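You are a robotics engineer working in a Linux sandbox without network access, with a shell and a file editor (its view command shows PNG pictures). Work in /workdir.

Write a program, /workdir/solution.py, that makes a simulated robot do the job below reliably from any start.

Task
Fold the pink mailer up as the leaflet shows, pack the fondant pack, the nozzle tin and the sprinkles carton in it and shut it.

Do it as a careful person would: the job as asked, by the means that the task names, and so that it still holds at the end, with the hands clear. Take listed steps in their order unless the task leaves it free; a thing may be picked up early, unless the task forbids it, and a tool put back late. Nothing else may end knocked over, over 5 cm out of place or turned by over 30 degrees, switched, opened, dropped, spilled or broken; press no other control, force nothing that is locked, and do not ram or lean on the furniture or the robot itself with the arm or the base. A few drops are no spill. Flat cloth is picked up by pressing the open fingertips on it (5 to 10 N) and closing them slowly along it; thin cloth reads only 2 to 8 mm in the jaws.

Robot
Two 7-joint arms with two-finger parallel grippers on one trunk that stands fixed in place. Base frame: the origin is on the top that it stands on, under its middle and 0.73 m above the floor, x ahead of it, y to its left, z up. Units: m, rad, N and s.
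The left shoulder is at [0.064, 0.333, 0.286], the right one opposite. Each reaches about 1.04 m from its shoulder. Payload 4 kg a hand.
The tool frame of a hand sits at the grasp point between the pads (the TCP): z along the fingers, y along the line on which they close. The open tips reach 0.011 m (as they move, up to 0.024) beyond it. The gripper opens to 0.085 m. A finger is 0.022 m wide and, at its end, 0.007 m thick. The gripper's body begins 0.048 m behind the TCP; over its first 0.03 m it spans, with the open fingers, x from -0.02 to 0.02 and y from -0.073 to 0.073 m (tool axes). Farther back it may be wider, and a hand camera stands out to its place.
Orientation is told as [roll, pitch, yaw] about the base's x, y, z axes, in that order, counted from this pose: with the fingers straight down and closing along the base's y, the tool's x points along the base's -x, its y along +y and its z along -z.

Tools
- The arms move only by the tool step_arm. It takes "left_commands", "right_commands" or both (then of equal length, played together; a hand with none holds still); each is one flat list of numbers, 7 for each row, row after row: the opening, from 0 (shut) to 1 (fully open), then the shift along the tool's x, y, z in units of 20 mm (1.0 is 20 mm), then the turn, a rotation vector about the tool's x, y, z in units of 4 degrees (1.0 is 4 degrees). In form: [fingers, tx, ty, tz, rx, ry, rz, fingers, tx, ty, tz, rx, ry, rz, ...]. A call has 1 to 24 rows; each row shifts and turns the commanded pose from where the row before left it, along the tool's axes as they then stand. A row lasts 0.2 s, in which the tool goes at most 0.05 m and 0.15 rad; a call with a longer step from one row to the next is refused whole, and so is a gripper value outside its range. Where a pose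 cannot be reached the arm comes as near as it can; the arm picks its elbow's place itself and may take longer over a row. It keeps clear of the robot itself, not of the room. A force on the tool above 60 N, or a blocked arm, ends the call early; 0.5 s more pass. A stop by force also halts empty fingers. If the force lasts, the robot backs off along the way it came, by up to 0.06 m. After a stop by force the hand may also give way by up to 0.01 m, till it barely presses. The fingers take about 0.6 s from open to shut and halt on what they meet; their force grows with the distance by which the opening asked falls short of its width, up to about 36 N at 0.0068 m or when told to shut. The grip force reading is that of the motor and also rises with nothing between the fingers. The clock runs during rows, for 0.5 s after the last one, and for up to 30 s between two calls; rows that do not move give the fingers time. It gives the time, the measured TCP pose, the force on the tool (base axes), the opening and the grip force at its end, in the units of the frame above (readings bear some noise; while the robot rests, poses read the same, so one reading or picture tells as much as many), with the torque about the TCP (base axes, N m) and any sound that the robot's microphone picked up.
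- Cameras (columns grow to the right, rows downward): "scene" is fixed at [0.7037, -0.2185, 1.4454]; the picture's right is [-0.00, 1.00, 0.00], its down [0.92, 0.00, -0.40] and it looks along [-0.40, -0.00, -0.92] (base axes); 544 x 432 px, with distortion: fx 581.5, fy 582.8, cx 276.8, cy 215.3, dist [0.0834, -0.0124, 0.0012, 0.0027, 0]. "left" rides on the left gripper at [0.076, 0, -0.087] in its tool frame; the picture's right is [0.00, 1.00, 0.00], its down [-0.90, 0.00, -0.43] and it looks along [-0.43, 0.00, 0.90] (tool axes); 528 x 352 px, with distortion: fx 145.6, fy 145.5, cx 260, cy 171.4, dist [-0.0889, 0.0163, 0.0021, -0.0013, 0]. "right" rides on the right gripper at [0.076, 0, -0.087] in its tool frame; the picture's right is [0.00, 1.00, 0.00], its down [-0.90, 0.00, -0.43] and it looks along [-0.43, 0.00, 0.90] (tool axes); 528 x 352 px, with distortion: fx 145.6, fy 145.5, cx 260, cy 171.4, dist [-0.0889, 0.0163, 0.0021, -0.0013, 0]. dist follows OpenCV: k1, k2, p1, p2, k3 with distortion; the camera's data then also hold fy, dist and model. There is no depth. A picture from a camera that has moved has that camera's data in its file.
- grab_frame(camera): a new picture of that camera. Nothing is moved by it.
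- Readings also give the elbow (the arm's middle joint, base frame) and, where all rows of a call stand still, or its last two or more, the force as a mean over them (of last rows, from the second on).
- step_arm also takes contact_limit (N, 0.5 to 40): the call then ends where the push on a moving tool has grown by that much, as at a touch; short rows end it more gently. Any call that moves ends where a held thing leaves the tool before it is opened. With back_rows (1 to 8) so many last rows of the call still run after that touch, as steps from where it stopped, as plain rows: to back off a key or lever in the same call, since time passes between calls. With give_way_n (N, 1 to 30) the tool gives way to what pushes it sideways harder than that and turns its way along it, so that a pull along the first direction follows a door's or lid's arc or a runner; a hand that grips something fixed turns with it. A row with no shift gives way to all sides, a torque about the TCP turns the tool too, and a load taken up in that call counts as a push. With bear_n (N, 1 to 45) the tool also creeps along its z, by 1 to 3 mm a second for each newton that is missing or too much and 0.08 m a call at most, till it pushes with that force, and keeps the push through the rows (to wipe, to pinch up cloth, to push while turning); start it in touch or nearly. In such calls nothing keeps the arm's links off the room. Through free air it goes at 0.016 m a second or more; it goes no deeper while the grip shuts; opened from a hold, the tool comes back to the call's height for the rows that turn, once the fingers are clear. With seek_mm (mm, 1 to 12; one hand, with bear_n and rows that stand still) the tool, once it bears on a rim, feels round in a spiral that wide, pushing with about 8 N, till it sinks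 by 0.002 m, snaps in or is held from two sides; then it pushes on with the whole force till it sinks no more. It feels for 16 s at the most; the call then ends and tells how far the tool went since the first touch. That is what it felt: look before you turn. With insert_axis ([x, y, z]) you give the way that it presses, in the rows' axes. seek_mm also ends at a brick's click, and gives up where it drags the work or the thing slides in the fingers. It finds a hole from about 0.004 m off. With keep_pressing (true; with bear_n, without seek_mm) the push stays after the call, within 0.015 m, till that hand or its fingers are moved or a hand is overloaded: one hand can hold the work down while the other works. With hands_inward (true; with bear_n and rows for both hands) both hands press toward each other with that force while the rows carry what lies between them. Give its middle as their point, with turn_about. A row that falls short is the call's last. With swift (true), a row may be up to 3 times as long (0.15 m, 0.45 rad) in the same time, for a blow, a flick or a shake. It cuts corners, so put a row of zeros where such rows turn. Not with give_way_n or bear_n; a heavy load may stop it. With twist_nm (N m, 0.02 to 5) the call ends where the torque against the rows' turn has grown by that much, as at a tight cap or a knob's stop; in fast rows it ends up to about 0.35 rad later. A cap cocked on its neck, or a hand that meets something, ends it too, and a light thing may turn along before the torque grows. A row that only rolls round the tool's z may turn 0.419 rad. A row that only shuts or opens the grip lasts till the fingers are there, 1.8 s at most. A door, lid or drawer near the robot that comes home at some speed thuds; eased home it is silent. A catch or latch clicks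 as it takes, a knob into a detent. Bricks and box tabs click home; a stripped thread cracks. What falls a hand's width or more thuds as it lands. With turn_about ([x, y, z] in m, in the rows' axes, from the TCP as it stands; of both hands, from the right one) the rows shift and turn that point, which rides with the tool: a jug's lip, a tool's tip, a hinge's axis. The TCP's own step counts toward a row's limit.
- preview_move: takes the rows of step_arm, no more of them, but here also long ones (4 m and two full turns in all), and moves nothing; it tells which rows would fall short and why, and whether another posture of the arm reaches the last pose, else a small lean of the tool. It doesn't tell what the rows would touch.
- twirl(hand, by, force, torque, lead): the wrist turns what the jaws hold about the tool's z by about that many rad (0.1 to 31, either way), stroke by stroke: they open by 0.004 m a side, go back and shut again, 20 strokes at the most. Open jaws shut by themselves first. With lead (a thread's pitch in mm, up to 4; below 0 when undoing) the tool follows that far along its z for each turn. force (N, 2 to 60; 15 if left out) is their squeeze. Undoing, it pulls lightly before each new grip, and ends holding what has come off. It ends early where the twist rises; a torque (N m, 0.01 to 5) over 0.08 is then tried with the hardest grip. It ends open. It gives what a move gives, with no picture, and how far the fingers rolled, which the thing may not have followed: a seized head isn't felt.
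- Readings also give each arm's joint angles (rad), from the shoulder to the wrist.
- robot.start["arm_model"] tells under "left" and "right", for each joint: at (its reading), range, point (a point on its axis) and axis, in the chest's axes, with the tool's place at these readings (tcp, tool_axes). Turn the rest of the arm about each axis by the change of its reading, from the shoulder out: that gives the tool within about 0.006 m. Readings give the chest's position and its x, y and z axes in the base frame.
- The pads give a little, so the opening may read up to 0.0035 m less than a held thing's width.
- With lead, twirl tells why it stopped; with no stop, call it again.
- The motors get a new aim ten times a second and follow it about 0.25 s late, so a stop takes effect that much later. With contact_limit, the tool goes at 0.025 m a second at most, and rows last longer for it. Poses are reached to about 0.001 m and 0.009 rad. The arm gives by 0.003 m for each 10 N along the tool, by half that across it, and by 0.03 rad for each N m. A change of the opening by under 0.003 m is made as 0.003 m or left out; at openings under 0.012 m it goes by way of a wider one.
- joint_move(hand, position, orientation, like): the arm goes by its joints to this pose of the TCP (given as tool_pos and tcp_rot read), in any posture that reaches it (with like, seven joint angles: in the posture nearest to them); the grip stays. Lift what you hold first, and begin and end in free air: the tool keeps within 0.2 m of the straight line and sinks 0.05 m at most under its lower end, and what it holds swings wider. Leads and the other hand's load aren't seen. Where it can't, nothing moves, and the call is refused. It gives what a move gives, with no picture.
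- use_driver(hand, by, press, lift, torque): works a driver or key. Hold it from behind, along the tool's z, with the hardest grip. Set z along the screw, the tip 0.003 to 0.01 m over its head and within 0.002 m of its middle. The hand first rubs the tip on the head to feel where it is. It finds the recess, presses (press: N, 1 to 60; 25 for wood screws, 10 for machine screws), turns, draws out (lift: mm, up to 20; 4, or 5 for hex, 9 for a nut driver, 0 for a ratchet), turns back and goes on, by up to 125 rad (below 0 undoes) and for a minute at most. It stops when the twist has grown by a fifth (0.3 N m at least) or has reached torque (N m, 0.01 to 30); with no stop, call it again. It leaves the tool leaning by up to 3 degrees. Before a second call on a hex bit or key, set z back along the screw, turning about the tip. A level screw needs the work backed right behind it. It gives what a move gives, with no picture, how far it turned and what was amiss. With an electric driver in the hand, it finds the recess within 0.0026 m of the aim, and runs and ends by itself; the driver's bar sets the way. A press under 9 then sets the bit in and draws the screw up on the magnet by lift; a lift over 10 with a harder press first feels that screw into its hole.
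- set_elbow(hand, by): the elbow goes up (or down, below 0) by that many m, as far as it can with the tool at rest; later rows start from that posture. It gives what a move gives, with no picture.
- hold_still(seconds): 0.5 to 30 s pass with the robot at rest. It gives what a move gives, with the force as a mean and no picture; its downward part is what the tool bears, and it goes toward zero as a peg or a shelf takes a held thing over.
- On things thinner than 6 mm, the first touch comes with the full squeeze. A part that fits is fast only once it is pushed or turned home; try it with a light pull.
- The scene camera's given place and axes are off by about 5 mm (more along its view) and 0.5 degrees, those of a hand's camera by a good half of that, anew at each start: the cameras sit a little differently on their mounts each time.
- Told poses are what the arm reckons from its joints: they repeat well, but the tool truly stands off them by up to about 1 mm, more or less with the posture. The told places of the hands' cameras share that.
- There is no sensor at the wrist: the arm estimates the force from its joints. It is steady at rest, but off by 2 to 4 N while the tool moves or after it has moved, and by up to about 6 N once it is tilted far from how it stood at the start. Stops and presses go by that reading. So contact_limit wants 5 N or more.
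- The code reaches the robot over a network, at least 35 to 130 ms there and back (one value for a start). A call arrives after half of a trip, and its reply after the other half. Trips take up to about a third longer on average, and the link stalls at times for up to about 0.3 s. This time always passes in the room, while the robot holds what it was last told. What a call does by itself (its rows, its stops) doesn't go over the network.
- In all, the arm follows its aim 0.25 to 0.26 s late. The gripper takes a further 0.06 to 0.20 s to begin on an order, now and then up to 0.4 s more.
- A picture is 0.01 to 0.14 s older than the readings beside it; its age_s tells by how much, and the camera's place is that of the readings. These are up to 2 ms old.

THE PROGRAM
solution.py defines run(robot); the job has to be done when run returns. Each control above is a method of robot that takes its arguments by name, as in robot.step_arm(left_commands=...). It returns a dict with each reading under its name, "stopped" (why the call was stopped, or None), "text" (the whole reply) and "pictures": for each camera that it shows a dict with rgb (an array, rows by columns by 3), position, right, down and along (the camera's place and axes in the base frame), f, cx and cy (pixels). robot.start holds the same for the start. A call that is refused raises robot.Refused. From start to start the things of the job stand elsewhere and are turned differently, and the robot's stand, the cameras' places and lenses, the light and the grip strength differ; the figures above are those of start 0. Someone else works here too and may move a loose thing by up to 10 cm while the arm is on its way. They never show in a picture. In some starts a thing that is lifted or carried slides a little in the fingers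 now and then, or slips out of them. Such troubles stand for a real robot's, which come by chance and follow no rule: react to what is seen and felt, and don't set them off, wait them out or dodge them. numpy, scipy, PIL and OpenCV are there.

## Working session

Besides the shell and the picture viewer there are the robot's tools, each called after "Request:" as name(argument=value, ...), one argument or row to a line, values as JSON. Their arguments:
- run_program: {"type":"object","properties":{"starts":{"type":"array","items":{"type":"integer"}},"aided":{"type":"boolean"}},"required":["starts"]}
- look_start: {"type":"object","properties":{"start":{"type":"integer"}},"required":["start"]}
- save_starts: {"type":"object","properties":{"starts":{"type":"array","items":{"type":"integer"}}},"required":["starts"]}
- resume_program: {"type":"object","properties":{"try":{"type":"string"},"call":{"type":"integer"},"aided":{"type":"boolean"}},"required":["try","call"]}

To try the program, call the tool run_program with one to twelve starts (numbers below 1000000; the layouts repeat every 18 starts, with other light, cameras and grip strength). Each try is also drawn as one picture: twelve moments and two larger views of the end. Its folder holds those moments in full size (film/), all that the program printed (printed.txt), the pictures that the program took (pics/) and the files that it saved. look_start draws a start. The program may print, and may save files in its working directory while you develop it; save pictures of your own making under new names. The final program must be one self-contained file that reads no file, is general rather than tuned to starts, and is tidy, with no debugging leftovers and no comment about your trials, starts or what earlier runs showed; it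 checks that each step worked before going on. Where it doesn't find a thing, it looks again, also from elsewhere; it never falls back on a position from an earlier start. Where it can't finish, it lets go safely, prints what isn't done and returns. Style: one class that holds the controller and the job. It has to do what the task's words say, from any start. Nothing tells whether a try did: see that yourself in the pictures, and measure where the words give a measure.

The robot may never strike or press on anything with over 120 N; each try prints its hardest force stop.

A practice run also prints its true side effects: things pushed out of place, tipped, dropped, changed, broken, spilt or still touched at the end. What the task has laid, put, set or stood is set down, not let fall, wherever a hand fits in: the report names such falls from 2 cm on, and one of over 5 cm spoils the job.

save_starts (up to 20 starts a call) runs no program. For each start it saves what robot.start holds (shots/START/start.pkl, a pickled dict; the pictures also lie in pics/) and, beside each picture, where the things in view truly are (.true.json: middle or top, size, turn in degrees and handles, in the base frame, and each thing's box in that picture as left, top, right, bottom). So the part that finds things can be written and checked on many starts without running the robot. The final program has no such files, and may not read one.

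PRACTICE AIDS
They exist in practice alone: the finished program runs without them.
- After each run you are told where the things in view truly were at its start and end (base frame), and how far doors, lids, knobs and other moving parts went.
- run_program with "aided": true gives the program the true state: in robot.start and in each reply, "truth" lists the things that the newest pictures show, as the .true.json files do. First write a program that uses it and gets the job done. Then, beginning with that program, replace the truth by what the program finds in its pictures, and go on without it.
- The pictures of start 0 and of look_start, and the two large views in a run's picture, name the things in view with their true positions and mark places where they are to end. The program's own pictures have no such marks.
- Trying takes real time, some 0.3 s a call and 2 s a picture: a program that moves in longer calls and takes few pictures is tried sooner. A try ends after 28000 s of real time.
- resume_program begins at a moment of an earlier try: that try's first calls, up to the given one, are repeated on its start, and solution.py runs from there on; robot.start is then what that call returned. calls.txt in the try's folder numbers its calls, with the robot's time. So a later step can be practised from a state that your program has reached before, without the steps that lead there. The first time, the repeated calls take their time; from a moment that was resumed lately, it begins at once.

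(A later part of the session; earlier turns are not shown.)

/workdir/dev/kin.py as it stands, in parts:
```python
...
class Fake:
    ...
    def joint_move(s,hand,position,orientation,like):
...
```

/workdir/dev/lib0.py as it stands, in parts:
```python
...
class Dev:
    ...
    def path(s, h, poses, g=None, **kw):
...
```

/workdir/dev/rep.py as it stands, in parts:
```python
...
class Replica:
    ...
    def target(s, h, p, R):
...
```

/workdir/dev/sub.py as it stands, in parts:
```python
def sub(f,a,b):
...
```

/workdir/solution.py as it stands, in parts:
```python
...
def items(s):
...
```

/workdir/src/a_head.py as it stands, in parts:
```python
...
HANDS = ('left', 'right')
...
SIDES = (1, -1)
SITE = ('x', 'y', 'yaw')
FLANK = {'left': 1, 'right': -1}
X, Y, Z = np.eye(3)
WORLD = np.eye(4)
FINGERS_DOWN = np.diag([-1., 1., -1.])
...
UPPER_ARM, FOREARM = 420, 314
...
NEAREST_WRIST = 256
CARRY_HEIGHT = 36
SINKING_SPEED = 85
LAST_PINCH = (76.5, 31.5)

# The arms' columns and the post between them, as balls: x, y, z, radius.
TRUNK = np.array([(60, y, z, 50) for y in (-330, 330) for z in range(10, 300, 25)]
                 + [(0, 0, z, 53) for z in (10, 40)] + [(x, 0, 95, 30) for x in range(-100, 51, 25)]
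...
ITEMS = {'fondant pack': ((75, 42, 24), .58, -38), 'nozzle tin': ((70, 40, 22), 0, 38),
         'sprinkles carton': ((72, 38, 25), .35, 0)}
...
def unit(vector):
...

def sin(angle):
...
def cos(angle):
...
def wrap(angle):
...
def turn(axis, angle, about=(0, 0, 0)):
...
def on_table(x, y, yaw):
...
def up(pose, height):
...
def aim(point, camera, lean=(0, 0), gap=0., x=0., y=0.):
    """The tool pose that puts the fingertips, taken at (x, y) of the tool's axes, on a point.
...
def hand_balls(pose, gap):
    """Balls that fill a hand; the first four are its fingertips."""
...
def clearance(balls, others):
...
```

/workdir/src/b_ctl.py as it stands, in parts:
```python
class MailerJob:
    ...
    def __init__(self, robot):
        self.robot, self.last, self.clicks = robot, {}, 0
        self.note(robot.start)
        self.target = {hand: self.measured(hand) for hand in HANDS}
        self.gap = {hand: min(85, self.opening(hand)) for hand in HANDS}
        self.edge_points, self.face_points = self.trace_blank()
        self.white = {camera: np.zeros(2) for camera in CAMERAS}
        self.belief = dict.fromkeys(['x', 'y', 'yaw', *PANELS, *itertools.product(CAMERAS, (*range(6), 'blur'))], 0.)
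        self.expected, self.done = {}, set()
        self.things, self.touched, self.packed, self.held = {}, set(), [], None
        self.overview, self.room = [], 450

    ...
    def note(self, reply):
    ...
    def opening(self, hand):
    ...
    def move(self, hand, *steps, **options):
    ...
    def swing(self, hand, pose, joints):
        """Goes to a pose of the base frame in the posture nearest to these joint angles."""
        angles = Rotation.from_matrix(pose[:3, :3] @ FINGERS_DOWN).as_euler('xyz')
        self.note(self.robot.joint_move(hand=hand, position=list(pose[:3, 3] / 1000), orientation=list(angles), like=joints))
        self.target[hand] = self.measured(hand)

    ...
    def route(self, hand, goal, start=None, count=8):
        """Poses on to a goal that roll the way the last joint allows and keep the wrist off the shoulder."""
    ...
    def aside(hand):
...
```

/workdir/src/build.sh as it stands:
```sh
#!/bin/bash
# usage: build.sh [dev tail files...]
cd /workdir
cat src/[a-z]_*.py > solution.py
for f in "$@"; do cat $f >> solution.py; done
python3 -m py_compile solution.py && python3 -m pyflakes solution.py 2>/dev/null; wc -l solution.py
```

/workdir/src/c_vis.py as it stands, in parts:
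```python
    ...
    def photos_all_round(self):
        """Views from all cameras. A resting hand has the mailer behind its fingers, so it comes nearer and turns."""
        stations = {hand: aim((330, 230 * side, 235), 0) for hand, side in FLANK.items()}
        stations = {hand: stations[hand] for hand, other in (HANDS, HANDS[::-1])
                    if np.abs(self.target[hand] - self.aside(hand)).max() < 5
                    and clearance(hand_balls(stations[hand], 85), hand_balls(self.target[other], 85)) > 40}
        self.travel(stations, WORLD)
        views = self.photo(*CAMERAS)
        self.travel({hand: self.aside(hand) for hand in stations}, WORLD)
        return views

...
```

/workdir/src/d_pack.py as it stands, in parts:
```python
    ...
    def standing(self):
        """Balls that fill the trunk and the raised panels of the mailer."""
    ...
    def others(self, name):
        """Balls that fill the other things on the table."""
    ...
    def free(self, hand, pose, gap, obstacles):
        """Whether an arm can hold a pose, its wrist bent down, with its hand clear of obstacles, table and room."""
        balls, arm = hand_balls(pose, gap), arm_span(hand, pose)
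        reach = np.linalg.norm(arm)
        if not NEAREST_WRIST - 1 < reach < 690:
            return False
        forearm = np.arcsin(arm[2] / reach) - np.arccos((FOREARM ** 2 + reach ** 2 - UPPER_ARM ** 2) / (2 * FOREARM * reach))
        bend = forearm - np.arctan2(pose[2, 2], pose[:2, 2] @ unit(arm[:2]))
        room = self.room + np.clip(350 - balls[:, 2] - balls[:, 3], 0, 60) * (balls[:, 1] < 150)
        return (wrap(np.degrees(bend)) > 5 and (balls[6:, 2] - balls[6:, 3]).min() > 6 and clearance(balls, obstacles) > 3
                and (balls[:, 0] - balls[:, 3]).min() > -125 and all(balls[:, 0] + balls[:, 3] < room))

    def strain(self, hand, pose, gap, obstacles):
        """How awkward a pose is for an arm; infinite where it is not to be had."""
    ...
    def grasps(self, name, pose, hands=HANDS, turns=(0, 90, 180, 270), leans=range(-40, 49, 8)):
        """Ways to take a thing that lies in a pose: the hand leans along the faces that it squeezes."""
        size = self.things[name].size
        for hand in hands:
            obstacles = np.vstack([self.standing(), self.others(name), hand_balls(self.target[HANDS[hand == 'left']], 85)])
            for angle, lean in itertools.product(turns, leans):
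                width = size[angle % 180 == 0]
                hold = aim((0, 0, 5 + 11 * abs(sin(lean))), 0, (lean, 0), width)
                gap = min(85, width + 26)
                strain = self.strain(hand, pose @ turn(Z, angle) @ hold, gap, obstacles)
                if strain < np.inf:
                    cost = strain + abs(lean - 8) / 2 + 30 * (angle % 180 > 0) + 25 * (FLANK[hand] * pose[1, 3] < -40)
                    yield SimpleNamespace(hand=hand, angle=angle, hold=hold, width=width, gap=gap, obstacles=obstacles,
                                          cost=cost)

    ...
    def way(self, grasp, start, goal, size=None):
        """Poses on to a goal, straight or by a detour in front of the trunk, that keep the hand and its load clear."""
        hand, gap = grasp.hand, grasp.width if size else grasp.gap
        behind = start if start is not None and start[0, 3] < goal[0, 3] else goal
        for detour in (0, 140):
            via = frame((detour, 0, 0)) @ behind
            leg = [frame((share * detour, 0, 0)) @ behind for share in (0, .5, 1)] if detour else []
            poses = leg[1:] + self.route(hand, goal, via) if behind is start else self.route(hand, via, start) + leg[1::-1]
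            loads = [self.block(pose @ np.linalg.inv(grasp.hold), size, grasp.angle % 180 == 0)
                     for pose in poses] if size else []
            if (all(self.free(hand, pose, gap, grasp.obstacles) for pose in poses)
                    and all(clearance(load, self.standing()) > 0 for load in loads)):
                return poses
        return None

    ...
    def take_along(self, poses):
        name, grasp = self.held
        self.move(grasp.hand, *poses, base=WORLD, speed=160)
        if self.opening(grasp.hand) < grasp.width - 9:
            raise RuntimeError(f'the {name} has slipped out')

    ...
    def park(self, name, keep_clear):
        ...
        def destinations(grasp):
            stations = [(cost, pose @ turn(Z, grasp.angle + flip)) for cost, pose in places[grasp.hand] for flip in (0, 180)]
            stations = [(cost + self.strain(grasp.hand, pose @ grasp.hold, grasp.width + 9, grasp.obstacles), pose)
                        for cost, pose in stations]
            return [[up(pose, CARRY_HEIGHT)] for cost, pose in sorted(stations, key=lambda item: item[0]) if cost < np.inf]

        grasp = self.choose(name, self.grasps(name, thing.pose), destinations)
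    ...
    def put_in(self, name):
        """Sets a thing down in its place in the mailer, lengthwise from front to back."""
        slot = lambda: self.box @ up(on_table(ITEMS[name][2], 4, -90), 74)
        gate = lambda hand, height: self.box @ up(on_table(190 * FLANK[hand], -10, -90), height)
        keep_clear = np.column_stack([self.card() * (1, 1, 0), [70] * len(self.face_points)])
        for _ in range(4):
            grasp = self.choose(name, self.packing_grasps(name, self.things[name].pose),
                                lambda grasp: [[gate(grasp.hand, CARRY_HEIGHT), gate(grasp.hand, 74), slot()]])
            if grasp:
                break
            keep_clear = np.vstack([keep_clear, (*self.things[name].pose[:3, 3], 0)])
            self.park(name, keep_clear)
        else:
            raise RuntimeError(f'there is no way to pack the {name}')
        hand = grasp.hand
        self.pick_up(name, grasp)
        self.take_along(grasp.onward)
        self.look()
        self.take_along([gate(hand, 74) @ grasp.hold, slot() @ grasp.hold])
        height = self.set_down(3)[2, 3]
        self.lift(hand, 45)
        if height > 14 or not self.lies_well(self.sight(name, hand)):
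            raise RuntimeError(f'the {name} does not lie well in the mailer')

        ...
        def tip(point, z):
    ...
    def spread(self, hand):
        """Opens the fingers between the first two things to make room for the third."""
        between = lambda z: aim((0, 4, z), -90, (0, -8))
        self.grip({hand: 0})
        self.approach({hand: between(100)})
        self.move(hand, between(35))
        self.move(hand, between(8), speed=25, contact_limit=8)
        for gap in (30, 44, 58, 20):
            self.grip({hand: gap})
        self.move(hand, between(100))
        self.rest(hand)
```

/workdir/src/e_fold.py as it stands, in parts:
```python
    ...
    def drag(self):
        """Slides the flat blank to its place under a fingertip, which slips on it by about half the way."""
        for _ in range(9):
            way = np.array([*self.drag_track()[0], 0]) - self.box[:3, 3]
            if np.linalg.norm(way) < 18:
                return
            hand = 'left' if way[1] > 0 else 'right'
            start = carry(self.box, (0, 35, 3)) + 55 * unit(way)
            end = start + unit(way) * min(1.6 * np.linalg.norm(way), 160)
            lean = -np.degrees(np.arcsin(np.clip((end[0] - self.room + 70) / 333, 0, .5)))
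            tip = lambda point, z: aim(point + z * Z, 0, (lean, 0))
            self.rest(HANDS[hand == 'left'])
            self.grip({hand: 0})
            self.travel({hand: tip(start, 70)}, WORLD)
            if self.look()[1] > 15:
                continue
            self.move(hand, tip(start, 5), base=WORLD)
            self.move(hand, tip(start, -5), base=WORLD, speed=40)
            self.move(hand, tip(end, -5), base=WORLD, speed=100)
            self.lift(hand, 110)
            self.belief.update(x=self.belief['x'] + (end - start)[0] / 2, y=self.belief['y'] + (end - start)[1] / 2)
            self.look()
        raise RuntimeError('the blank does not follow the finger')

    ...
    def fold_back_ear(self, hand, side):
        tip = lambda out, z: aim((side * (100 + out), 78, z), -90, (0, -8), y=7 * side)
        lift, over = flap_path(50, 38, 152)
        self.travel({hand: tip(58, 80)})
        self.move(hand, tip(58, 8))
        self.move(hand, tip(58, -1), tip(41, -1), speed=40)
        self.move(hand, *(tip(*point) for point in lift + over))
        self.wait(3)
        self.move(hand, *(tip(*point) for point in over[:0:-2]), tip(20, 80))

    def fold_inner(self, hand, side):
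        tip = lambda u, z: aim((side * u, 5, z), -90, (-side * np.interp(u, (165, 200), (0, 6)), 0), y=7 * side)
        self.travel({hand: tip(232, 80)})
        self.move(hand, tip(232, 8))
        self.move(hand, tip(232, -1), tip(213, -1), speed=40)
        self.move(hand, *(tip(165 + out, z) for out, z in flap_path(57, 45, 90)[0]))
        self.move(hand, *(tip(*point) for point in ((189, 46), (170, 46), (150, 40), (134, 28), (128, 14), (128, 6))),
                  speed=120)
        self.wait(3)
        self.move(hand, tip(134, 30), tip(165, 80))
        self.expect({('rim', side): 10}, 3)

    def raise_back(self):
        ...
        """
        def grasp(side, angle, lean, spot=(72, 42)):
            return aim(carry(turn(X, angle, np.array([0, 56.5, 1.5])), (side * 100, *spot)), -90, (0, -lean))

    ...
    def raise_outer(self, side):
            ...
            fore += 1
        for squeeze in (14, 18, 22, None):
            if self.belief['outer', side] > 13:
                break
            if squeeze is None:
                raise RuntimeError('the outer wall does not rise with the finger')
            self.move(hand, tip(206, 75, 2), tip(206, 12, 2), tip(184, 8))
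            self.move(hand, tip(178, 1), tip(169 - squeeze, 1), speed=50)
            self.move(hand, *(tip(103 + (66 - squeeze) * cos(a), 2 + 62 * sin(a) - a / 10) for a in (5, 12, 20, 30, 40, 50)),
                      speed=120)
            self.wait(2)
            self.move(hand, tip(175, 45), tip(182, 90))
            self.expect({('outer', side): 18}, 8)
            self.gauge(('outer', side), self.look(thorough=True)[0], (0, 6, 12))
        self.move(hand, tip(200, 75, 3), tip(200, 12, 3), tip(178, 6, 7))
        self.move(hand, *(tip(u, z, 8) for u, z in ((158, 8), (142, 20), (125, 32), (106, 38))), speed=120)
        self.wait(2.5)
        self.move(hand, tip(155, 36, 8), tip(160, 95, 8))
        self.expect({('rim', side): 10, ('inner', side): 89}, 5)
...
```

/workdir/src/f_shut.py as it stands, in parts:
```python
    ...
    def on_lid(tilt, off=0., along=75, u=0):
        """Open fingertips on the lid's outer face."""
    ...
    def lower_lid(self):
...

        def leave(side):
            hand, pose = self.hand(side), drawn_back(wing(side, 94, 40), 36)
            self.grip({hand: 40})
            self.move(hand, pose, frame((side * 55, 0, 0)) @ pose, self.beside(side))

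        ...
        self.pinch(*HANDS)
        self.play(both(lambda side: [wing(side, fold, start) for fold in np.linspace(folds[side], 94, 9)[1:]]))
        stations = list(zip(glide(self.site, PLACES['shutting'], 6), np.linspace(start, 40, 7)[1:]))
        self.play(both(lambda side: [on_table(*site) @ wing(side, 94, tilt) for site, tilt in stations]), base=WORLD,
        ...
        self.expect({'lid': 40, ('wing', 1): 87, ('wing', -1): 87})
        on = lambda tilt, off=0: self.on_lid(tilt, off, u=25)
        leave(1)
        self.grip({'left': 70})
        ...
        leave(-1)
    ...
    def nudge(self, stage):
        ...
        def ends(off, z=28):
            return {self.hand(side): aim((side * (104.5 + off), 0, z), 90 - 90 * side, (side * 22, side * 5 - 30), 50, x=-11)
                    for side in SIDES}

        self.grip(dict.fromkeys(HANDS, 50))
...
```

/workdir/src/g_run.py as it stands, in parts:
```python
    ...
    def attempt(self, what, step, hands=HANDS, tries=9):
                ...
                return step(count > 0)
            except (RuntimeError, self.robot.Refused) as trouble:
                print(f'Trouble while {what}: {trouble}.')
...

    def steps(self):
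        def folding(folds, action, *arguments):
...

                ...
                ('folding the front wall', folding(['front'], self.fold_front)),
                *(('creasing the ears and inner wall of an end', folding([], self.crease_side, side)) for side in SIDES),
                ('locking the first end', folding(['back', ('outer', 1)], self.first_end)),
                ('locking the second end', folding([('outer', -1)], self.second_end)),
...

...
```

```bash
cd /workdir; cat > /tmp/e3.py <<'E'
import sys; sys.path.insert(0,'dev')
from sub import *
sub('a_head.py','''CARRY_HEIGHT = 36
SINKING_SPEED = 85
LAST_PINCH = (76.5, 31.5)
''','''CARRY_HEIGHT = 36
SINKING_SPEED = 85

# Where the fingertips take a back ear to raise the back wall: v and height, while that wall lies flat.
EAR_CORNER, EAR_ROOT = (72, 42), (76.5, 31.5)
''')
s=open('src/e_fold.py').read().replace('LAST_PINCH','EAR_ROOT').replace('spot=(72, 42)','spot=EAR_CORNER'); open('src/e_fold.py','w').write(s)
sub('a_head.py','''        self.robot, self.last, self.clicks = robot, {}, 0
''','''        self.robot, self.last, self.clicks = robot, {}, 0
        self.mishaps = (RuntimeError, ValueError, robot.Refused)
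''')
s=open('src/g_run.py').read().replace('except (RuntimeError, self.robot.Refused) as','except self.mishaps as'); open('src/g_run.py','w').write(s)
sub('b_ctl.py','''        self.note(self.robot.joint_move(hand=hand, position=list(pose[:3, 3] / 1000), orientation=list(angles), like=joints))
''','''        position = pose[:3, 3] / 1000
        self.note(self.robot.joint_move(hand=hand, position=list(position), orientation=list(angles), like=joints))
''')
sub('d_pack.py','''        forearm = np.arcsin(arm[2] / reach) - np.arccos((FOREARM ** 2 + reach ** 2 - UPPER_ARM ** 2) / (2 * FOREARM * reach))
        bend = forearm - np.arctan2(pose[2, 2], pose[:2, 2] @ unit(arm[:2]))
''','''        corner = np.arccos((FOREARM ** 2 + reach ** 2 - UPPER_ARM ** 2) / (2 * FOREARM * reach))
        bend = np.arcsin(arm[2] / reach) - corner - np.arctan2(pose[2, 2], pose[:2, 2] @ unit(arm[:2]))
''')
sub('d_pack.py','''        return (wrap(np.degrees(bend)) > 5 and (balls[6:, 2] - balls[6:, 3]).min() > 6 and clearance(balls, obstacles) > 3
                and (balls[:, 0] - balls[:, 3]).min() > -125 and all(balls[:, 0] + balls[:, 3] < room))
''','''        in_room = all(balls[:, 0] - balls[:, 3] > -125) and all(balls[:, 0] + balls[:, 3] < room)
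        over_top = all(balls[6:, 2] - balls[6:, 3] > 6)
        return wrap(np.degrees(bend)) > 5 and in_room and over_top and clearance(balls, obstacles) > 3
''')
sub('d_pack.py','''            obstacles = np.vstack([self.standing(), self.others(name), hand_balls(self.target[HANDS[hand == 'left']], 85)])
''','''            obstacles = np.vstack([self.standing(), self.others(name), hand_balls(self.target[OTHER[hand]], 85)])
''')
sub('a_head.py','''FLANK = {'left': 1, 'right': -1}
''','''FLANK = {'left': 1, 'right': -1}
OTHER = {'left': 'right', 'right': 'left'}
''')
s=open('src/e_fold.py').read().replace("HANDS[hand == 'left']",'OTHER[hand]'); open('src/e_fold.py','w').write(s)
sub('c_vis.py','''        stations = {hand: stations[hand] for hand, other in (HANDS, HANDS[::-1])
                    if np.abs(self.target[hand] - self.aside(hand)).max() < 5
                    and clearance(hand_balls(stations[hand], 85), hand_balls(self.target[other], 85)) > 40}
''','''        stations = {hand: pose for hand, pose in stations.items()
                    if np.abs(self.target[hand] - self.aside(hand)).max() < 5
                    and clearance(hand_balls(pose, 85), hand_balls(self.target[OTHER[hand]], 85)) > 40}
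''')
sub('d_pack.py','''            poses = leg[1:] + self.route(hand, goal, via) if behind is start else self.route(hand, via, start) + leg[1::-1]
''','''            if behind is start:
                poses = leg[1:] + self.route(hand, goal, via)
            else:
                poses = self.route(hand, via, start) + leg[1::-1]
''')
sub('d_pack.py','''            stations = [(cost, pose @ turn(Z, grasp.angle + flip)) for cost, pose in places[grasp.hand] for flip in (0, 180)]
            stations = [(cost + self.strain(grasp.hand, pose @ grasp.hold, grasp.width + 9, grasp.obstacles), pose)
                        for cost, pose in stations]
            return [[up(pose, CARRY_HEIGHT)] for cost, pose in sorted(stations, key=lambda item: item[0]) if cost < np.inf]
''','''            stations = []
            for (cost, place), flip in itertools.product(places[grasp.hand], (0, 180)):
                pose = place @ turn(Z, grasp.angle + flip)
                cost += self.strain(grasp.hand, pose @ grasp.hold, grasp.width + 9, grasp.obstacles)
                if cost < np.inf:
                    stations.append((cost, [up(pose, CARRY_HEIGHT)]))
            return [poses for _, poses in sorted(stations, key=lambda station: station[0])]
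''')
sub('e_fold.py','''            self.move(hand, *(tip(103 + (66 - squeeze) * cos(a), 2 + 62 * sin(a) - a / 10) for a in (5, 12, 20, 30, 40, 50)),
                      speed=120)
''','''            arc = [(103 + (66 - squeeze) * cos(a), 2 + 62 * sin(a) - a / 10) for a in (5, 12, 20, 30, 40, 50)]
            self.move(hand, *(tip(*point) for point in arc), speed=120)
''')
sub('f_shut.py','''            return {self.hand(side): aim((side * (104.5 + off), 0, z), 90 - 90 * side, (side * 22, side * 5 - 30), 50, x=-11)
                    for side in SIDES}
''','''            return {self.hand(side): aim((side * (104.5 + off), 0, z), 90 - 90 * side, (side * 22, side * 5 - 30),
                                         50, x=-11) for side in SIDES}
''')
sub('g_run.py','''                *(('creasing the ears and inner wall of an end', folding([], self.crease_side, side)) for side in SIDES),
''','''                *(('creasing the flaps of an end', folding([], self.crease_side, side)) for side in SIDES),
''')
sub('d_pack.py','''        name, grasp = self.held
        hand = grasp.hand
        load = lambda: self.target[hand] @ np.linalg.inv(grasp.hold)
''','''        def load():
            return self.target[hand] @ np.linalg.inv(grasp.hold)

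        grasp = self.held[1]
        hand = grasp.hand
''')
sub('d_pack.py','''        name, grasp = self.held
        if self.opening(grasp.hand) > grasp.width - 9:''','''        grasp = self.held[1]
        if self.opening(grasp.hand) > grasp.width - 9:''')
sub('d_pack.py','''        slot = lambda: self.box @ up(on_table(ITEMS[name][2], 4, -90), 74)
        gate = lambda hand, height: self.box @ up(on_table(190 * FLANK[hand], -10, -90), height)
''','''        def slot():
            return self.box @ up(on_table(ITEMS[name][2], 4, -90), 74)

        def gate(hand, height):
            return self.box @ up(on_table(190 * FLANK[hand], -10, -90), height)

''')
sub('d_pack.py','''        between = lambda z: aim((0, 4, z), -90, (0, -8))
''','''        def between(z):
            return aim((0, 4, z), -90, (0, -8))

''')
sub('e_fold.py','''            tip = lambda point, z: aim(point + z * Z, 0, (lean, 0))
''','''            first, last = (aim(point, 0, (lean, 0)) for point in (start, end))
''')
s=open('src/e_fold.py').read()
for a,b in (('tip(start, 70)','up(first, 70)'),('tip(start, 5)','up(first, 5)'),('tip(start, -5)','up(first, -5)'),('tip(end, -5)','up(last, -5)')):
    assert s.count(a)==1; s=s.replace(a,b)
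open('src/e_fold.py','w').write(s)
sub('e_fold.py','''        tip = lambda out, z: aim((side * (100 + out), 78, z), -90, (0, -8), y=7 * side)
''','''        def tip(out, z):
            return aim((side * (100 + out), 78, z), -90, (0, -8), y=7 * side)

''')
sub('e_fold.py','''        tip = lambda u, z: aim((side * u, 5, z), -90, (-side * np.interp(u, (165, 200), (0, 6)), 0), y=7 * side)
''','''        def tip(u, z):
            return aim((side * u, 5, z), -90, (-side * np.interp(u, (165, 200), (0, 6)), 0), y=7 * side)

''')
sub('f_shut.py','''        on = lambda tilt, off=0: self.on_lid(tilt, off, u=25)
''','')
sub('f_shut.py','''        def leave(side):''','''        def on(tilt, off=0):
            return self.on_lid(tilt, off, u=25)

        def leave(side):''')
E
python3 /tmp/e3.py; src/build.sh; awk 'length>120{print FILENAME": "FNR": "length}' src/*.py; cd dev; timeout 500 python3 kin.py 5 7 2>&1 | grep -E "sim|mailer|Trouble|Error" | cut -c1-160; cd ..; src/build.sh; tail -5 solution.py
```

```text
1598 solution.py
src/b_ctl.py: 112: 125
src/d_pack.py: 68: 125
src/d_pack.py: 71: 122
src/d_pack.py: 86: 123
src/d_pack.py: 108: 123
src/d_pack.py: 212: 125
src/d_pack.py: 215: 123
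src/e_fold.py: 247: 125
src/f_shut.py: 64: 125
src/g_run.py: 25: 121
The mailer is folded, packed and shut.
5 sim 626s calls 289 pics 94 cpu 24
The mailer is folded, packed and shut.
7 sim 604s calls 280 pics 86 cpu 25
1598 solution.py
                print(f'The hands are open but could not move aside: {trouble}.')


def run(robot):
    MailerJob(robot).run()
Traceback (most recent call last):
  File "/tmp/e3.py", line 13, in <module>
    sub('a_head.py','''        self.robot, self.last, self.clicks = robot, {}, 0
    ~~~^^^^^^^^^^^^^^^^^^^^^^^^^^^^^^^^^^^^^^^^^^^^^^^^^^^^^^^^^^^^^^^^^^^^^^^^^
    ''','''        self.robot, self.last, self.clicks = robot, {}, 0
    ^^^^^^^^^^^^^^^^^^^^^^^^^^^^^^^^^^^^^^^^^^^^^^^^^^^^^^^^^^^^^^^^
            self.mishaps = (RuntimeError, ValueError, robot.Refused)
            ^^^^^^^^^^^^^^^^^^^^^^^^^^^^^^^^^^^^^^^^^^^^^^^^^^^^^^^^
    ''')
    ^^^^
  File "/workdir/dev/sub.py", line 2, in sub
    f='/workdir/'+(f if '/' in f or f[1]!='_' else 'src/'+f); s=open(f).read(); assert s.count(a)==1,(f,s.count(a),a); open(f,'w').write(s.replace(a,b))
                                                                                       ^^^^^^^^^^^^^
AssertionError: ('/workdir/src/a_head.py', 0, '        self.robot, self.last, self.clicks = robot, {}, 0\n')
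```

```bash
cd /workdir; python3 - <<'E'
s=open('/tmp/e3.py').read()
i=s.index("sub('a_head.py','''CARRY_HEIGHT"); j=s.index("sub('a_head.py','''        self.robot, self.last")
s=s[:i]+s[j:].replace("sub('a_head.py','''        self.robot, self.last","sub('b_ctl.py','''        self.robot, self.last",1)
open('/tmp/e3.py','w').write(s)
E
python3 /tmp/e3.py; src/build.sh; awk 'length>120{print FILENAME": "FNR": "length}' src/*.py; cd dev; timeout 500 python3 kin.py 5 7 2>&1 | grep -E "sim|mailer|Trouble|Error" | cut -c1-160; cd ..; src/build.sh; grep -n "EAR_" solution.py
```

```text
1622 solution.py
The mailer is folded, packed and shut.
5 sim 626s calls 289 pics 94 cpu 23
The mailer is folded, packed and shut.
7 sim 604s calls 280 pics 86 cpu 24
1622 solution.py
36:EAR_CORNER, EAR_ROOT = (72, 42), (76.5, 31.5)
1299:        def grasp(side, angle, lean, spot=EAR_CORNER):
1322:        take(-1, grasp(-1, self.belief['back'], 9, EAR_ROOT))
1324:        stroke(-1, self.belief['back'], 9, 88, EAR_ROOT)
```

Request:
run_program(
  starts=[100,101,102,103,104,105,106,107,108,109,110,113],
  aided=false,
)

```text
start 100: the program ran to its end; ended at 798 s after 511 calls; force stops 0; side effects: none; picture: runs/075_start100/film.png
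truly, at the start (base frame, m): pink mailer middle [0.195, 0.157, 0.002], turned -79.0 degrees; fondant pack middle [0.107, 0.545, 0.012], turned -101.0 degrees; pink mailer inside top [0.199, 0.158, 0.003], turned -79.0 degrees; nozzle tin middle [0.13, -0.185, 0.011], turned -176.0 degrees; sprinkles carton middle [0.07, -0.095, 0.013], turned 60.0 degrees; leaflet middle [0.482, 0.603, 0.133], turned -96.0 degrees; pink mailer right lid wing middle [0.383, 0.079, 0.002], turned to 0.0 degrees (shut 90.0, open 0.0); pink mailer right back ear middle [0.301, 0.051, 0.002], turned to 0.0 degrees (shut 90.0, open 0.0); pink mailer right wall top middle [0.226, -0.005, 0.002], turned to 0.0 degrees (shut 90.0, open 0.0); pink mailer right inner wall middle [0.232, -0.036, 0.002], turned to 0.0 degrees (shut 90.0, open 0.0); pink mailer right outer wall middle [0.22, 0.027, 0.002], turned to -0.0 degrees (shut 90.0, open 0.0); pink mailer lid middle [0.361, 0.19, 0.002], turned to -0.0 degrees (shut 90.0, open 0.0); pink mailer back wall middle [0.279, 0.174, 0.002], turned to -0.0 degrees (shut 90.0, open 0.0); pink mailer tuck flap middle [0.44, 0.205, 0.002], turned to -0.0 degrees (shut 90.0, open 0.0); pink mailer right front ear middle [0.136, 0.019, 0.002], turned to -0.0 degrees (shut 90.0, open 0.0); pink mailer left lid wing middle [0.34, 0.301, 0.002], turned to 0.0 degrees (shut 90.0, open 0.0)
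truly, at the end (base frame, m): pink mailer left wall top middle [0.169, -0.19, 0.059], turned to 92.4 degrees (shut 90.0, open 0.0); pink mailer left outer wall middle [0.169, -0.193, 0.031], turned to 89.6 degrees (shut 90.0, open 0.0); pink mailer left lid wing middle [0.169, -0.182, 0.036], turned to 88.3 degrees (shut 90.0, open 0.0); pink mailer left inner wall middle [0.169, -0.186, 0.031], turned to 87.5 degrees (shut 90.0, open 0.0); pink mailer front wall middle [0.226, -0.09, 0.03], turned to 89.2 degrees (shut 90.0, open 0.0); leaflet middle [0.482, 0.603, 0.133], turned -96.0 degrees; pink mailer lid middle [0.169, -0.09, 0.058], turned to 90.7 degrees (shut 90.0, open 0.0); pink mailer back wall middle [0.113, -0.09, 0.031], turned to 91.2 degrees (shut 90.0, open 0.0); pink mailer right wall top middle [0.169, 0.01, 0.06], turned to 87.3 degrees (shut 90.0, open 0.0); pink mailer right outer wall middle [0.169, 0.014, 0.031], turned to 89.5 degrees (shut 90.0, open 0.0)
truly, parts that move: pink mailer right lid wing turns from 90 (shut) to 0 (open) degrees: 0 at the start, 0 to 94.7 on the way, 88.3 at the end; pink mailer right back ear turns from 90 (shut) to 0 (open) degrees: 0 at the start, 0 to 149.5 on the way, 89.5 at the end; pink mailer right wall top turns from 90 (shut) to 0 (open) degrees: 0 at the start, 0 to 90.1 on the way, 87.3 at the end; pink mailer right inner wall turns from 90 (shut) to 0 (open) degrees: 0 at the start, 0 to 154.4 on the way, 92.5 at the end; pink mailer right outer wall turns from 90 (shut) to 0 (open) degrees: -0 at the start, -0.1 to 90.5 on the way, 89.5 at the end; pink mailer lid turns from 90 (shut) to 0 (open) degrees: -0 at the start, -0.2 to 90.7 on the way, 90.7 at the end; pink mailer back wall turns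 from 90 (shut) to 0 (open) degrees: -0 at the start, -0 to 91.3 on the way, 91.2 at the end; pink mailer tuck flap turns from 90 (shut) to 0 (open) degrees: -0 at the start, -0 to 115.4 on the way, 88.8 at the end
The mailer is folded, packed and shut.

start 101: the program ran to its end; ended at 833 s after 531 calls; force stops 0; side effects: none; picture: runs/075_start101/film.png
truly, at the start (base frame, m): pink mailer middle [0.26, -0.159, 0.002], turned 78.0 degrees; fondant pack middle [0.279, -0.536, 0.012], turned 56.0 degrees; pink mailer inside top [0.256, -0.159, 0.003], turned 78.0 degrees; nozzle tin middle [0.233, 0.14, 0.011], turned -134.0 degrees; sprinkles carton middle [0.056, 0.107, 0.013], turned -152.0 degrees; pink mailer right front ear middle [0.368, -0.055, 0.002], turned to -0.0 degrees (shut 90.0, open 0.0); pink mailer right inner wall middle [0.3, 0.033, 0.002], turned to 0.0 degrees (shut 90.0, open 0.0); pink mailer front wall middle [0.343, -0.177, 0.002], turned to -0.0 degrees (shut 90.0, open 0.0); pink mailer right wall top middle [0.294, 0.002, 0.002], turned to 0.0 degrees (shut 90.0, open 0.0); pink mailer right outer wall middle [0.287, -0.03, 0.002], turned to -0.0 degrees (shut 90.0, open 0.0); pink mailer left inner wall middle [0.219, -0.352, 0.002], turned to 0.0 degrees (shut 90.0, open 0.0); pink mailer left front ear middle [0.316, -0.299, 0.002], turned to -0.0 degrees (shut 90.0, open 0.0); pink mailer left wall top middle [0.226, -0.321, 0.002], turned to 0.0 degrees (shut 90.0, open 0.0)
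truly, at the end (base frame, m): pink mailer left wall top middle [0.17, -0.193, 0.059], turned to 92.6 degrees (shut 90.0, open 0.0); pink mailer left outer wall middle [0.17, -0.196, 0.031], turned to 89.5 degrees (shut 90.0, open 0.0); pink mailer left lid wing middle [0.17, -0.185, 0.036], turned to 88.5 degrees (shut 90.0, open 0.0); pink mailer left inner wall middle [0.171, -0.189, 0.031], turned to 87.1 degrees (shut 90.0, open 0.0); pink mailer front wall middle [0.234, -0.097, 0.03], turned to 89.7 degrees (shut 90.0, open 0.0); pink mailer lid middle [0.177, -0.093, 0.057], turned to 91.5 degrees (shut 90.0, open 0.0); pink mailer back wall middle [0.122, -0.089, 0.031], turned to 90.7 degrees (shut 90.0, open 0.0); pink mailer right wall top middle [0.185, 0.007, 0.06], turned to 89.9 degrees (shut 90.0, open 0.0); pink mailer right outer wall middle [0.186, 0.01, 0.031], turned to 89.6 degrees (shut 90.0, open 0.0); pink mailer right inner wall middle [0.185, 0.004, 0.031], turned to 90.1 degrees (shut 90.0, open 0.0)
truly, parts that move: pink mailer right front ear turns from 90 (shut) to 0 (open) degrees: -0 at the start, -0.7 to 149.3 on the way, 89.5 at the end; pink mailer right inner wall turns from 90 (shut) to 0 (open) degrees: 0 at the start, 0 to 154.4 on the way, 90.1 at the end; pink mailer front wall turns from 90 (shut) to 0 (open) degrees: -0 at the start, -0 to 140.9 on the way, 89.7 at the end; pink mailer right wall top turns from 90 (shut) to 0 (open) degrees: 0 at the start, 0 to 91.6 on the way, 89.9 at the end; pink mailer right outer wall turns from 90 (shut) to 0 (open) degrees: -0 at the start, -0.1 to 90.5 on the way, 89.6 at the end; pink mailer left inner wall turns from 90 (shut) to 0 (open) degrees: 0 at the start, 0 to 154.3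 on the way, 87.1 at the end; pink mailer left front ear turns from 90 (shut) to 0 (open) degrees: -0 at the start, -12.6 to 151.1 on the way, 89.5 at the end; pink mailer left wall top turns from 90 (shut) to 0 (open) degrees: 0 at the start, 0 to 94.4 on the way, 92.6 at the end
Trouble while moving the nozzle tin aside: the nozzle tin is not where it was.
Trouble while moving the nozzle tin aside: stopped in row 8 (left hand): the held thing left the tool; the commanded pose is now the measured one.
The mailer is folded, packed and shut.

start 102: the program ran to its end; ended at 902 s after 556 calls; force stops 0; side effects: none; picture: runs/075_start102/film.png
truly, at the start (base frame, m): pink mailer middle [0.223, -0.234, 0.002], turned 77.0 degrees; fondant pack middle [0.175, -0.571, 0.012], turned 173.0 degrees; pink mailer inside top [0.219, -0.233, 0.003], turned 77.0 degrees; nozzle tin middle [0.268, 0.231, 0.011], turned 113.0 degrees; sprinkles carton middle [0.112, 0.065, 0.013], turned -130.0 degrees; pink mailer right front ear middle [0.334, -0.132, 0.002], turned to -0.0 degrees (shut 90.0, open 0.0); pink mailer left front ear middle [0.276, -0.375, 0.002], turned to -0.0 degrees (shut 90.0, open 0.0); pink mailer right inner wall middle [0.268, -0.043, 0.002], turned to 0.0 degrees (shut 90.0, open 0.0); pink mailer right wall top middle [0.261, -0.074, 0.002], turned to 0.0 degrees (shut 90.0, open 0.0); pink mailer right outer wall middle [0.253, -0.105, 0.002], turned to -0.0 degrees (shut 90.0, open 0.0); pink mailer left inner wall middle [0.178, -0.425, 0.002], turned to 0.0 degrees (shut 90.0, open 0.0); pink mailer left wall top middle [0.185, -0.395, 0.002], turned to 0.0 degrees (shut 90.0, open 0.0); pink mailer front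 wall middle [0.306, -0.254, 0.002], turned to 0.0 degrees (shut 90.0, open 0.0)
truly, at the end (base frame, m): pink mailer middle [0.244, 0.0, 0.002], turned 90.0 degrees; fondant pack middle [0.124, -0.627, 0.012], turned 168.0 degrees; pink mailer inside top [0.24, 0.0, 0.003], turned 90.0 degrees; nozzle tin middle [0.291, 0.329, 0.011], turned 179.0 degrees; sprinkles carton middle [0.221, 0.38, 0.013], turned -120.0 degrees; pink mailer left wall top middle [0.243, -0.1, 0.059], turned to 92.6 degrees (shut 90.0, open 0.0); pink mailer left lid wing middle [0.185, -0.113, 0.115], turned to 0.3 degrees (shut 90.0, open 0.0); pink mailer right lid wing middle [0.187, 0.113, 0.115], turned to 0.2 degrees (shut 90.0, open 0.0); pink mailer right wall top middle [0.244, 0.1, 0.059], turned to 92.1 degrees (shut 90.0, open 0.0); pink mailer left outer wall middle [0.243, -0.104, 0.031], turned to 89.5 degrees (shut 90.0, open 0.0); pink mailer right outer wall middle [0.244, 0.103, 0.031], turned to 89.5 degrees (shut 90.0, open 0.0); pink mailer left inner wall middle [0.243, -0.097, 0.031], turned to 86.7 degrees (shut 90.0, open 0.0); pink mailer right inner wall middle [0.244, 0.096, 0.031], turned to 87.2 degrees (shut 90.0, open 0.0); pink mailer front wall middle [0.3, -0.001, 0.03], turned to 90.1 degrees (shut 90.0, open 0.0); pink mailer tuck flap middle [0.185, 0.0, 0.195], turned to -0.0 degrees (shut 90.0, open 0.0); pink mailer lid middle [0.186, 0.0, 0.115], turned to -0.2 degrees (shut 90.0, open 0.0)
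truly, parts that move: pink mailer right front ear turns from 90 (shut) to 0 (open) degrees: -0 at the start, -0.8 to 151.8 on the way, 89.5 at the end; pink mailer left front ear turns from 90 (shut) to 0 (open) degrees: -0 at the start, -13.7 to 150.4 on the way, 89.5 at the end; pink mailer right inner wall turns from 90 (shut) to 0 (open) degrees: 0 at the start, 0 to 154.4 on the way, 87.2 at the end; pink mailer right wall top turns from 90 (shut) to 0 (open) degrees: 0 at the start, 0 to 93.7 on the way, 92.1 at the end; pink mailer right outer wall turns from 90 (shut) to 0 (open) degrees: -0 at the start, -0.1 to 90.5 on the way, 89.5 at the end; pink mailer left inner wall turns from 90 (shut) to 0 (open) degrees: 0 at the start, 0 to 154.4 on the way, 86.7 at the end; pink mailer left wall top turns from 90 (shut) to 0 (open) degrees: 0 at the start, -0.1 to 95.1 on the way, 92.6 at the end; pink mailer front wall turns from 90 (shut) to 0 (open) degrees: 0 at the start, 0 to 141.4 on the way, 90.1 at the end
Trouble while packing the fondant pack: the fondant pack is not where it was.
Trouble while packing the fondant pack: the fondant pack is not where it was.
Trouble while packing the fondant pack: the fondant pack is not where it was.
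Trouble while packing the fondant pack: the fondant pack is not where it was.
Trouble while packing the fondant pack: the fondant pack is not where it was.
Trouble while packing the fondant pack: the fondant pack is not where it was.
Trouble while packing the fondant pack: the fondant pack is not where it was.
Trouble while packing the fondant pack: the fondant pack is not where it was.
Trouble while packing the fondant pack: the fondant pack is not where it was.
Stopped: packing the fondant pack keeps failing. Not done: packing the fondant pack; packing the nozzle tin; packing the sprinkles carton; lowering the lid; tucking the lid in.

start 103: the program ran to its end; ended at 791 s after 501 calls; force stops 0; side effects: none; picture: runs/075_start103/film.png
truly, at the start (base frame, m): pink mailer middle [0.206, -0.144, 0.002], turned 60.0 degrees; fondant pack middle [0.23, -0.525, 0.012], turned -44.0 degrees; pink mailer inside top [0.202, -0.142, 0.003], turned 60.0 degrees; nozzle tin middle [0.278, 0.151, 0.011], turned -20.0 degrees; sprinkles carton middle [0.098, 0.193, 0.013], turned 162.0 degrees; pink mailer right front ear middle [0.341, -0.078, 0.002], turned to -0.0 degrees (shut 90.0, open 0.0); pink mailer right inner wall middle [0.304, 0.026, 0.002], turned to 0.0 degrees (shut 90.0, open 0.0); pink mailer right wall top middle [0.289, -0.002, 0.002], turned to 0.0 degrees (shut 90.0, open 0.0); pink mailer right outer wall middle [0.272, -0.03, 0.002], turned to -0.0 degrees (shut 90.0, open 0.0); pink mailer left front ear middle [0.216, -0.294, 0.002], turned to -0.0 degrees (shut 90.0, open 0.0); pink mailer front wall middle [0.28, -0.187, 0.002], turned to 0.0 degrees (shut 90.0, open 0.0)
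truly, at the end (base frame, m): pink mailer left wall top middle [0.171, -0.19, 0.059], turned to 91.9 degrees (shut 90.0, open 0.0); pink mailer left outer wall middle [0.171, -0.193, 0.031], turned to 89.5 degrees (shut 90.0, open 0.0); pink mailer left lid wing middle [0.17, -0.182, 0.037], turned to 88.5 degrees (shut 90.0, open 0.0); pink mailer left inner wall middle [0.171, -0.186, 0.031], turned to 87.8 degrees (shut 90.0, open 0.0); pink mailer front wall middle [0.228, -0.09, 0.03], turned to 89.7 degrees (shut 90.0, open 0.0); pink mailer lid middle [0.171, -0.09, 0.058], turned to 90.9 degrees (shut 90.0, open 0.0); pink mailer right wall top middle [0.173, 0.011, 0.06], turned to 87.9 degrees (shut 90.0, open 0.0); pink mailer right outer wall middle [0.173, 0.014, 0.031], turned to 89.5 degrees (shut 90.0, open 0.0)
truly, parts that move: pink mailer right front ear turns from 90 (shut) to 0 (open) degrees: -0 at the start, -0.7 to 150.5 on the way, 89.5 at the end; pink mailer right inner wall turns from 90 (shut) to 0 (open) degrees: 0 at the start, 0 to 154.4 on the way, 91.8 at the end; pink mailer right wall top turns from 90 (shut) to 0 (open) degrees: 0 at the start, 0 to 90.3 on the way, 87.9 at the end; pink mailer right outer wall turns from 90 (shut) to 0 (open) degrees: -0 at the start, -0.1 to 90.6 on the way, 89.5 at the end; pink mailer left front ear turns from 90 (shut) to 0 (open) degrees: -0 at the start, -13.8 to 152.7 on the way, 89.5 at the end; pink mailer front wall turns from 90 (shut) to 0 (open) degrees: 0 at the start, 0 to 141.4 on the way, 89.7 at the end; pink mailer left outer wall turns from 90 (shut) to 0 (open) degrees: -0 at the start, -0.1 to 90.6 on the way, 89.5 at the end; pink mailer right back ear turns from 90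 (shut) to 0 (open) degrees: 0 at the start, 0 to 151.5 on the way, 89.5 at the end
The mailer is folded, packed and shut.

start 104: the program ran to its end; ended at 892 s after 553 calls; force stops 0; side effects: none; picture: runs/075_start104/film.png
truly, at the start (base frame, m): pink mailer middle [0.242, -0.063, 0.002], turned 74.0 degrees; fondant pack middle [0.194, -0.414, 0.012], turned 39.0 degrees; pink mailer inside top [0.238, -0.062, 0.003], turned 74.0 degrees; nozzle tin middle [0.212, 0.267, 0.011], turned -98.0 degrees; sprinkles carton middle [-0.002, 0.147, 0.013], turned -27.0 degrees; pink mailer left front ear middle [0.288, -0.207, 0.002], turned to -0.0 degrees (shut 90.0, open 0.0); pink mailer right front ear middle [0.358, 0.033, 0.002], turned to -0.0 degrees (shut 90.0, open 0.0); pink mailer front wall middle [0.324, -0.087, 0.002], turned to 0.0 degrees (shut 90.0, open 0.0); pink mailer right inner wall middle [0.297, 0.125, 0.002], turned to 0.0 degrees (shut 90.0, open 0.0); pink mailer right wall top middle [0.288, 0.095, 0.002], turned to 0.0 degrees (shut 90.0, open 0.0); pink mailer right outer wall middle [0.279, 0.064, 0.002], turned to -0.0 degrees (shut 90.0, open 0.0); pink mailer left wall top middle [0.196, -0.222, 0.002], turned to 0.0 degrees (shut 90.0, open 0.0); pink mailer left outer wall middle [0.205, -0.191, 0.002], turned to -0.0 degrees (shut 90.0, open 0.0); pink mailer left inner wall middle [0.187, -0.252, 0.002], turned to 0.0 degrees (shut 90.0, open 0.0); pink mailer right back ear middle [0.196, 0.08, 0.002], turned to 0.0 degrees (shut 90.0, open 0.0); pink mailer left back ear middle [0.127, -0.16, 0.002], turned to 0.0 degrees (shut 90.0, open 0.0)
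truly, at the end (base frame, m): pink mailer left wall top middle [0.165, -0.191, 0.059], turned to 93.1 degrees (shut 90.0, open 0.0); pink mailer left lid wing middle [0.166, -0.184, 0.039], turned to 87.8 degrees (shut 90.0, open 0.0); pink mailer left outer wall middle [0.165, -0.195, 0.031], turned to 89.6 degrees (shut 90.0, open 0.0); pink mailer left inner wall middle [0.165, -0.188, 0.031], turned to 87.2 degrees (shut 90.0, open 0.0); pink mailer tuck flap middle [0.22, -0.092, 0.035], turned to 91.2 degrees (shut 90.0, open 0.0); pink mailer front wall middle [0.223, -0.092, 0.03], turned to 89.1 degrees (shut 90.0, open 0.0); pink mailer lid middle [0.166, -0.091, 0.06], turned to 88.4 degrees (shut 90.0, open 0.0); pink mailer back wall middle [0.11, -0.09, 0.031], turned to 91.3 degrees (shut 90.0, open 0.0); pink mailer right wall top middle [0.167, 0.009, 0.059], turned to 92.2 degrees (shut 90.0, open 0.0); pink mailer right outer wall middle [0.167, 0.012, 0.031], turned to 89.6 degrees (shut 90.0, open 0.0); pink mailer right lid wing middle [0.168, 0.002, 0.039], turned to 87.7 degrees (shut 90.0, open 0.0); pink mailer right inner wall middle [0.167, 0.006, 0.031], turned to 88.2 degrees (shut 90.0, open 0.0)
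truly, parts that move: pink mailer left front ear turns from 90 (shut) to 0 (open) degrees: -0 at the start, -10.1 to 149.1 on the way, 89.5 at the end; pink mailer right front ear turns from 90 (shut) to 0 (open) degrees: -0 at the start, -0.8 to 150.6 on the way, 89.5 at the end; pink mailer front wall turns from 90 (shut) to 0 (open) degrees: 0 at the start, 0 to 139.7 on the way, 89.1 at the end; pink mailer right inner wall turns from 90 (shut) to 0 (open) degrees: 0 at the start, 0 to 154.4 on the way, 88.2 at the end; pink mailer right wall top turns from 90 (shut) to 0 (open) degrees: 0 at the start, 0 to 93.9 on the way, 92.2 at the end; pink mailer right outer wall turns from 90 (shut) to 0 (open) degrees: -0 at the start, -0.1 to 90.5 on the way, 89.6 at the end; pink mailer left wall top turns from 90 (shut) to 0 (open) degrees: 0 at the start, -0.1 to 95 on the way, 93.1 at the end; pink mailer left outer wall turns from 90 (shut) to 0 (open) degrees: -0 at the start, -0.1 to 90.6 on the way, 89.6 at the end
Trouble while packing the sprinkles carton: stopped in row 4 (left hand): the held thing left the tool; the commanded pose is now the measured one.
The mailer is folded, packed and shut.

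start 105: the program ran to its end; ended at 780 s after 490 calls; force stops 0; side effects: none; picture: runs/075_start105/film.png
truly, at the start (base frame, m): pink mailer middle [0.172, -0.134, 0.002], turned 80.0 degrees; fondant pack middle [0.253, -0.387, 0.012], turned -146.0 degrees; pink mailer inside top [0.168, -0.133, 0.003], turned 80.0 degrees; nozzle tin middle [0.128, 0.203, 0.011], turned -65.0 degrees; sprinkles carton middle [0.231, 0.184, 0.013], turned 69.0 degrees; pink mailer left front ear middle [0.234, -0.271, 0.002], turned to -0.0 degrees (shut 90.0, open 0.0); pink mailer right front ear middle [0.276, -0.025, 0.002], turned to -0.0 degrees (shut 90.0, open 0.0); pink mailer left inner wall middle [0.139, -0.328, 0.002], turned to 0.0 degrees (shut 90.0, open 0.0); pink mailer left wall top middle [0.144, -0.296, 0.002], turned to 0.0 degrees (shut 90.0, open 0.0); pink mailer front wall middle [0.256, -0.148, 0.002], turned to 0.0 degrees (shut 90.0, open 0.0); pink mailer left outer wall middle [0.15, -0.264, 0.002], turned to -0.0 degrees (shut 90.0, open 0.0); pink mailer right inner wall middle [0.206, 0.06, 0.002], turned to 0.0 degrees (shut 90.0, open 0.0); pink mailer right wall top middle [0.2, 0.029, 0.002], turned to 0.0 degrees (shut 90.0, open 0.0)
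truly, at the end (base frame, m): pink mailer left wall top middle [0.17, -0.189, 0.059], turned to 92.9 degrees (shut 90.0, open 0.0); pink mailer left outer wall middle [0.17, -0.193, 0.031], turned to 89.6 degrees (shut 90.0, open 0.0); pink mailer left lid wing middle [0.17, -0.182, 0.037], turned to 88.2 degrees (shut 90.0, open 0.0); pink mailer left inner wall middle [0.17, -0.186, 0.031], turned to 87.0 degrees (shut 90.0, open 0.0); pink mailer front wall middle [0.229, -0.09, 0.03], turned to 89.7 degrees (shut 90.0, open 0.0); pink mailer tuck flap middle [0.226, -0.09, 0.031], turned to 88.8 degrees (shut 90.0, open 0.0); pink mailer lid middle [0.172, -0.089, 0.058], turned to 90.8 degrees (shut 90.0, open 0.0); pink mailer back wall middle [0.117, -0.088, 0.031], turned to 90.7 degrees (shut 90.0, open 0.0); pink mailer right wall top middle [0.175, 0.011, 0.06], turned to 88.8 degrees (shut 90.0, open 0.0); pink mailer right outer wall middle [0.175, 0.014, 0.031], turned to 89.6 degrees (shut 90.0, open 0.0); pink mailer right inner wall middle [0.175, 0.008, 0.031], turned to 91.2 degrees (shut 90.0, open 0.0); pink mailer right lid wing middle [0.174, 0.004, 0.037], turned to 88.1 degrees (shut 90.0, open 0.0)
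truly, parts that move: pink mailer left front ear turns from 90 (shut) to 0 (open) degrees: -0 at the start, -10.4 to 149.9 on the way, 89.5 at the end; pink mailer right front ear turns from 90 (shut) to 0 (open) degrees: -0 at the start, -0.8 to 151.7 on the way, 89.5 at the end; pink mailer left inner wall turns from 90 (shut) to 0 (open) degrees: 0 at the start, 0 to 154.4 on the way, 87 at the end; pink mailer left wall top turns from 90 (shut) to 0 (open) degrees: 0 at the start, 0 to 95 on the way, 92.9 at the end; pink mailer front wall turns from 90 (shut) to 0 (open) degrees: 0 at the start, 0 to 139.8 on the way, 89.7 at the end; pink mailer left outer wall turns from 90 (shut) to 0 (open) degrees: -0 at the start, -0.1 to 90.6 on the way, 89.6 at the end; pink mailer right inner wall turns from 90 (shut) to 0 (open) degrees: 0 at the start, 0 to 154.4 on the way, 91.2 at the end; pink mailer right wall top turns from 90 (shut) to 0 (open) degrees: 0 at the start, 0 to 91.5 on the way, 88.8 at the end
The mailer is folded, packed and shut.

start 106: the program ran to its end; ended at 871 s after 538 calls; force stops 0; side effects: none; picture: runs/075_start106/film.png
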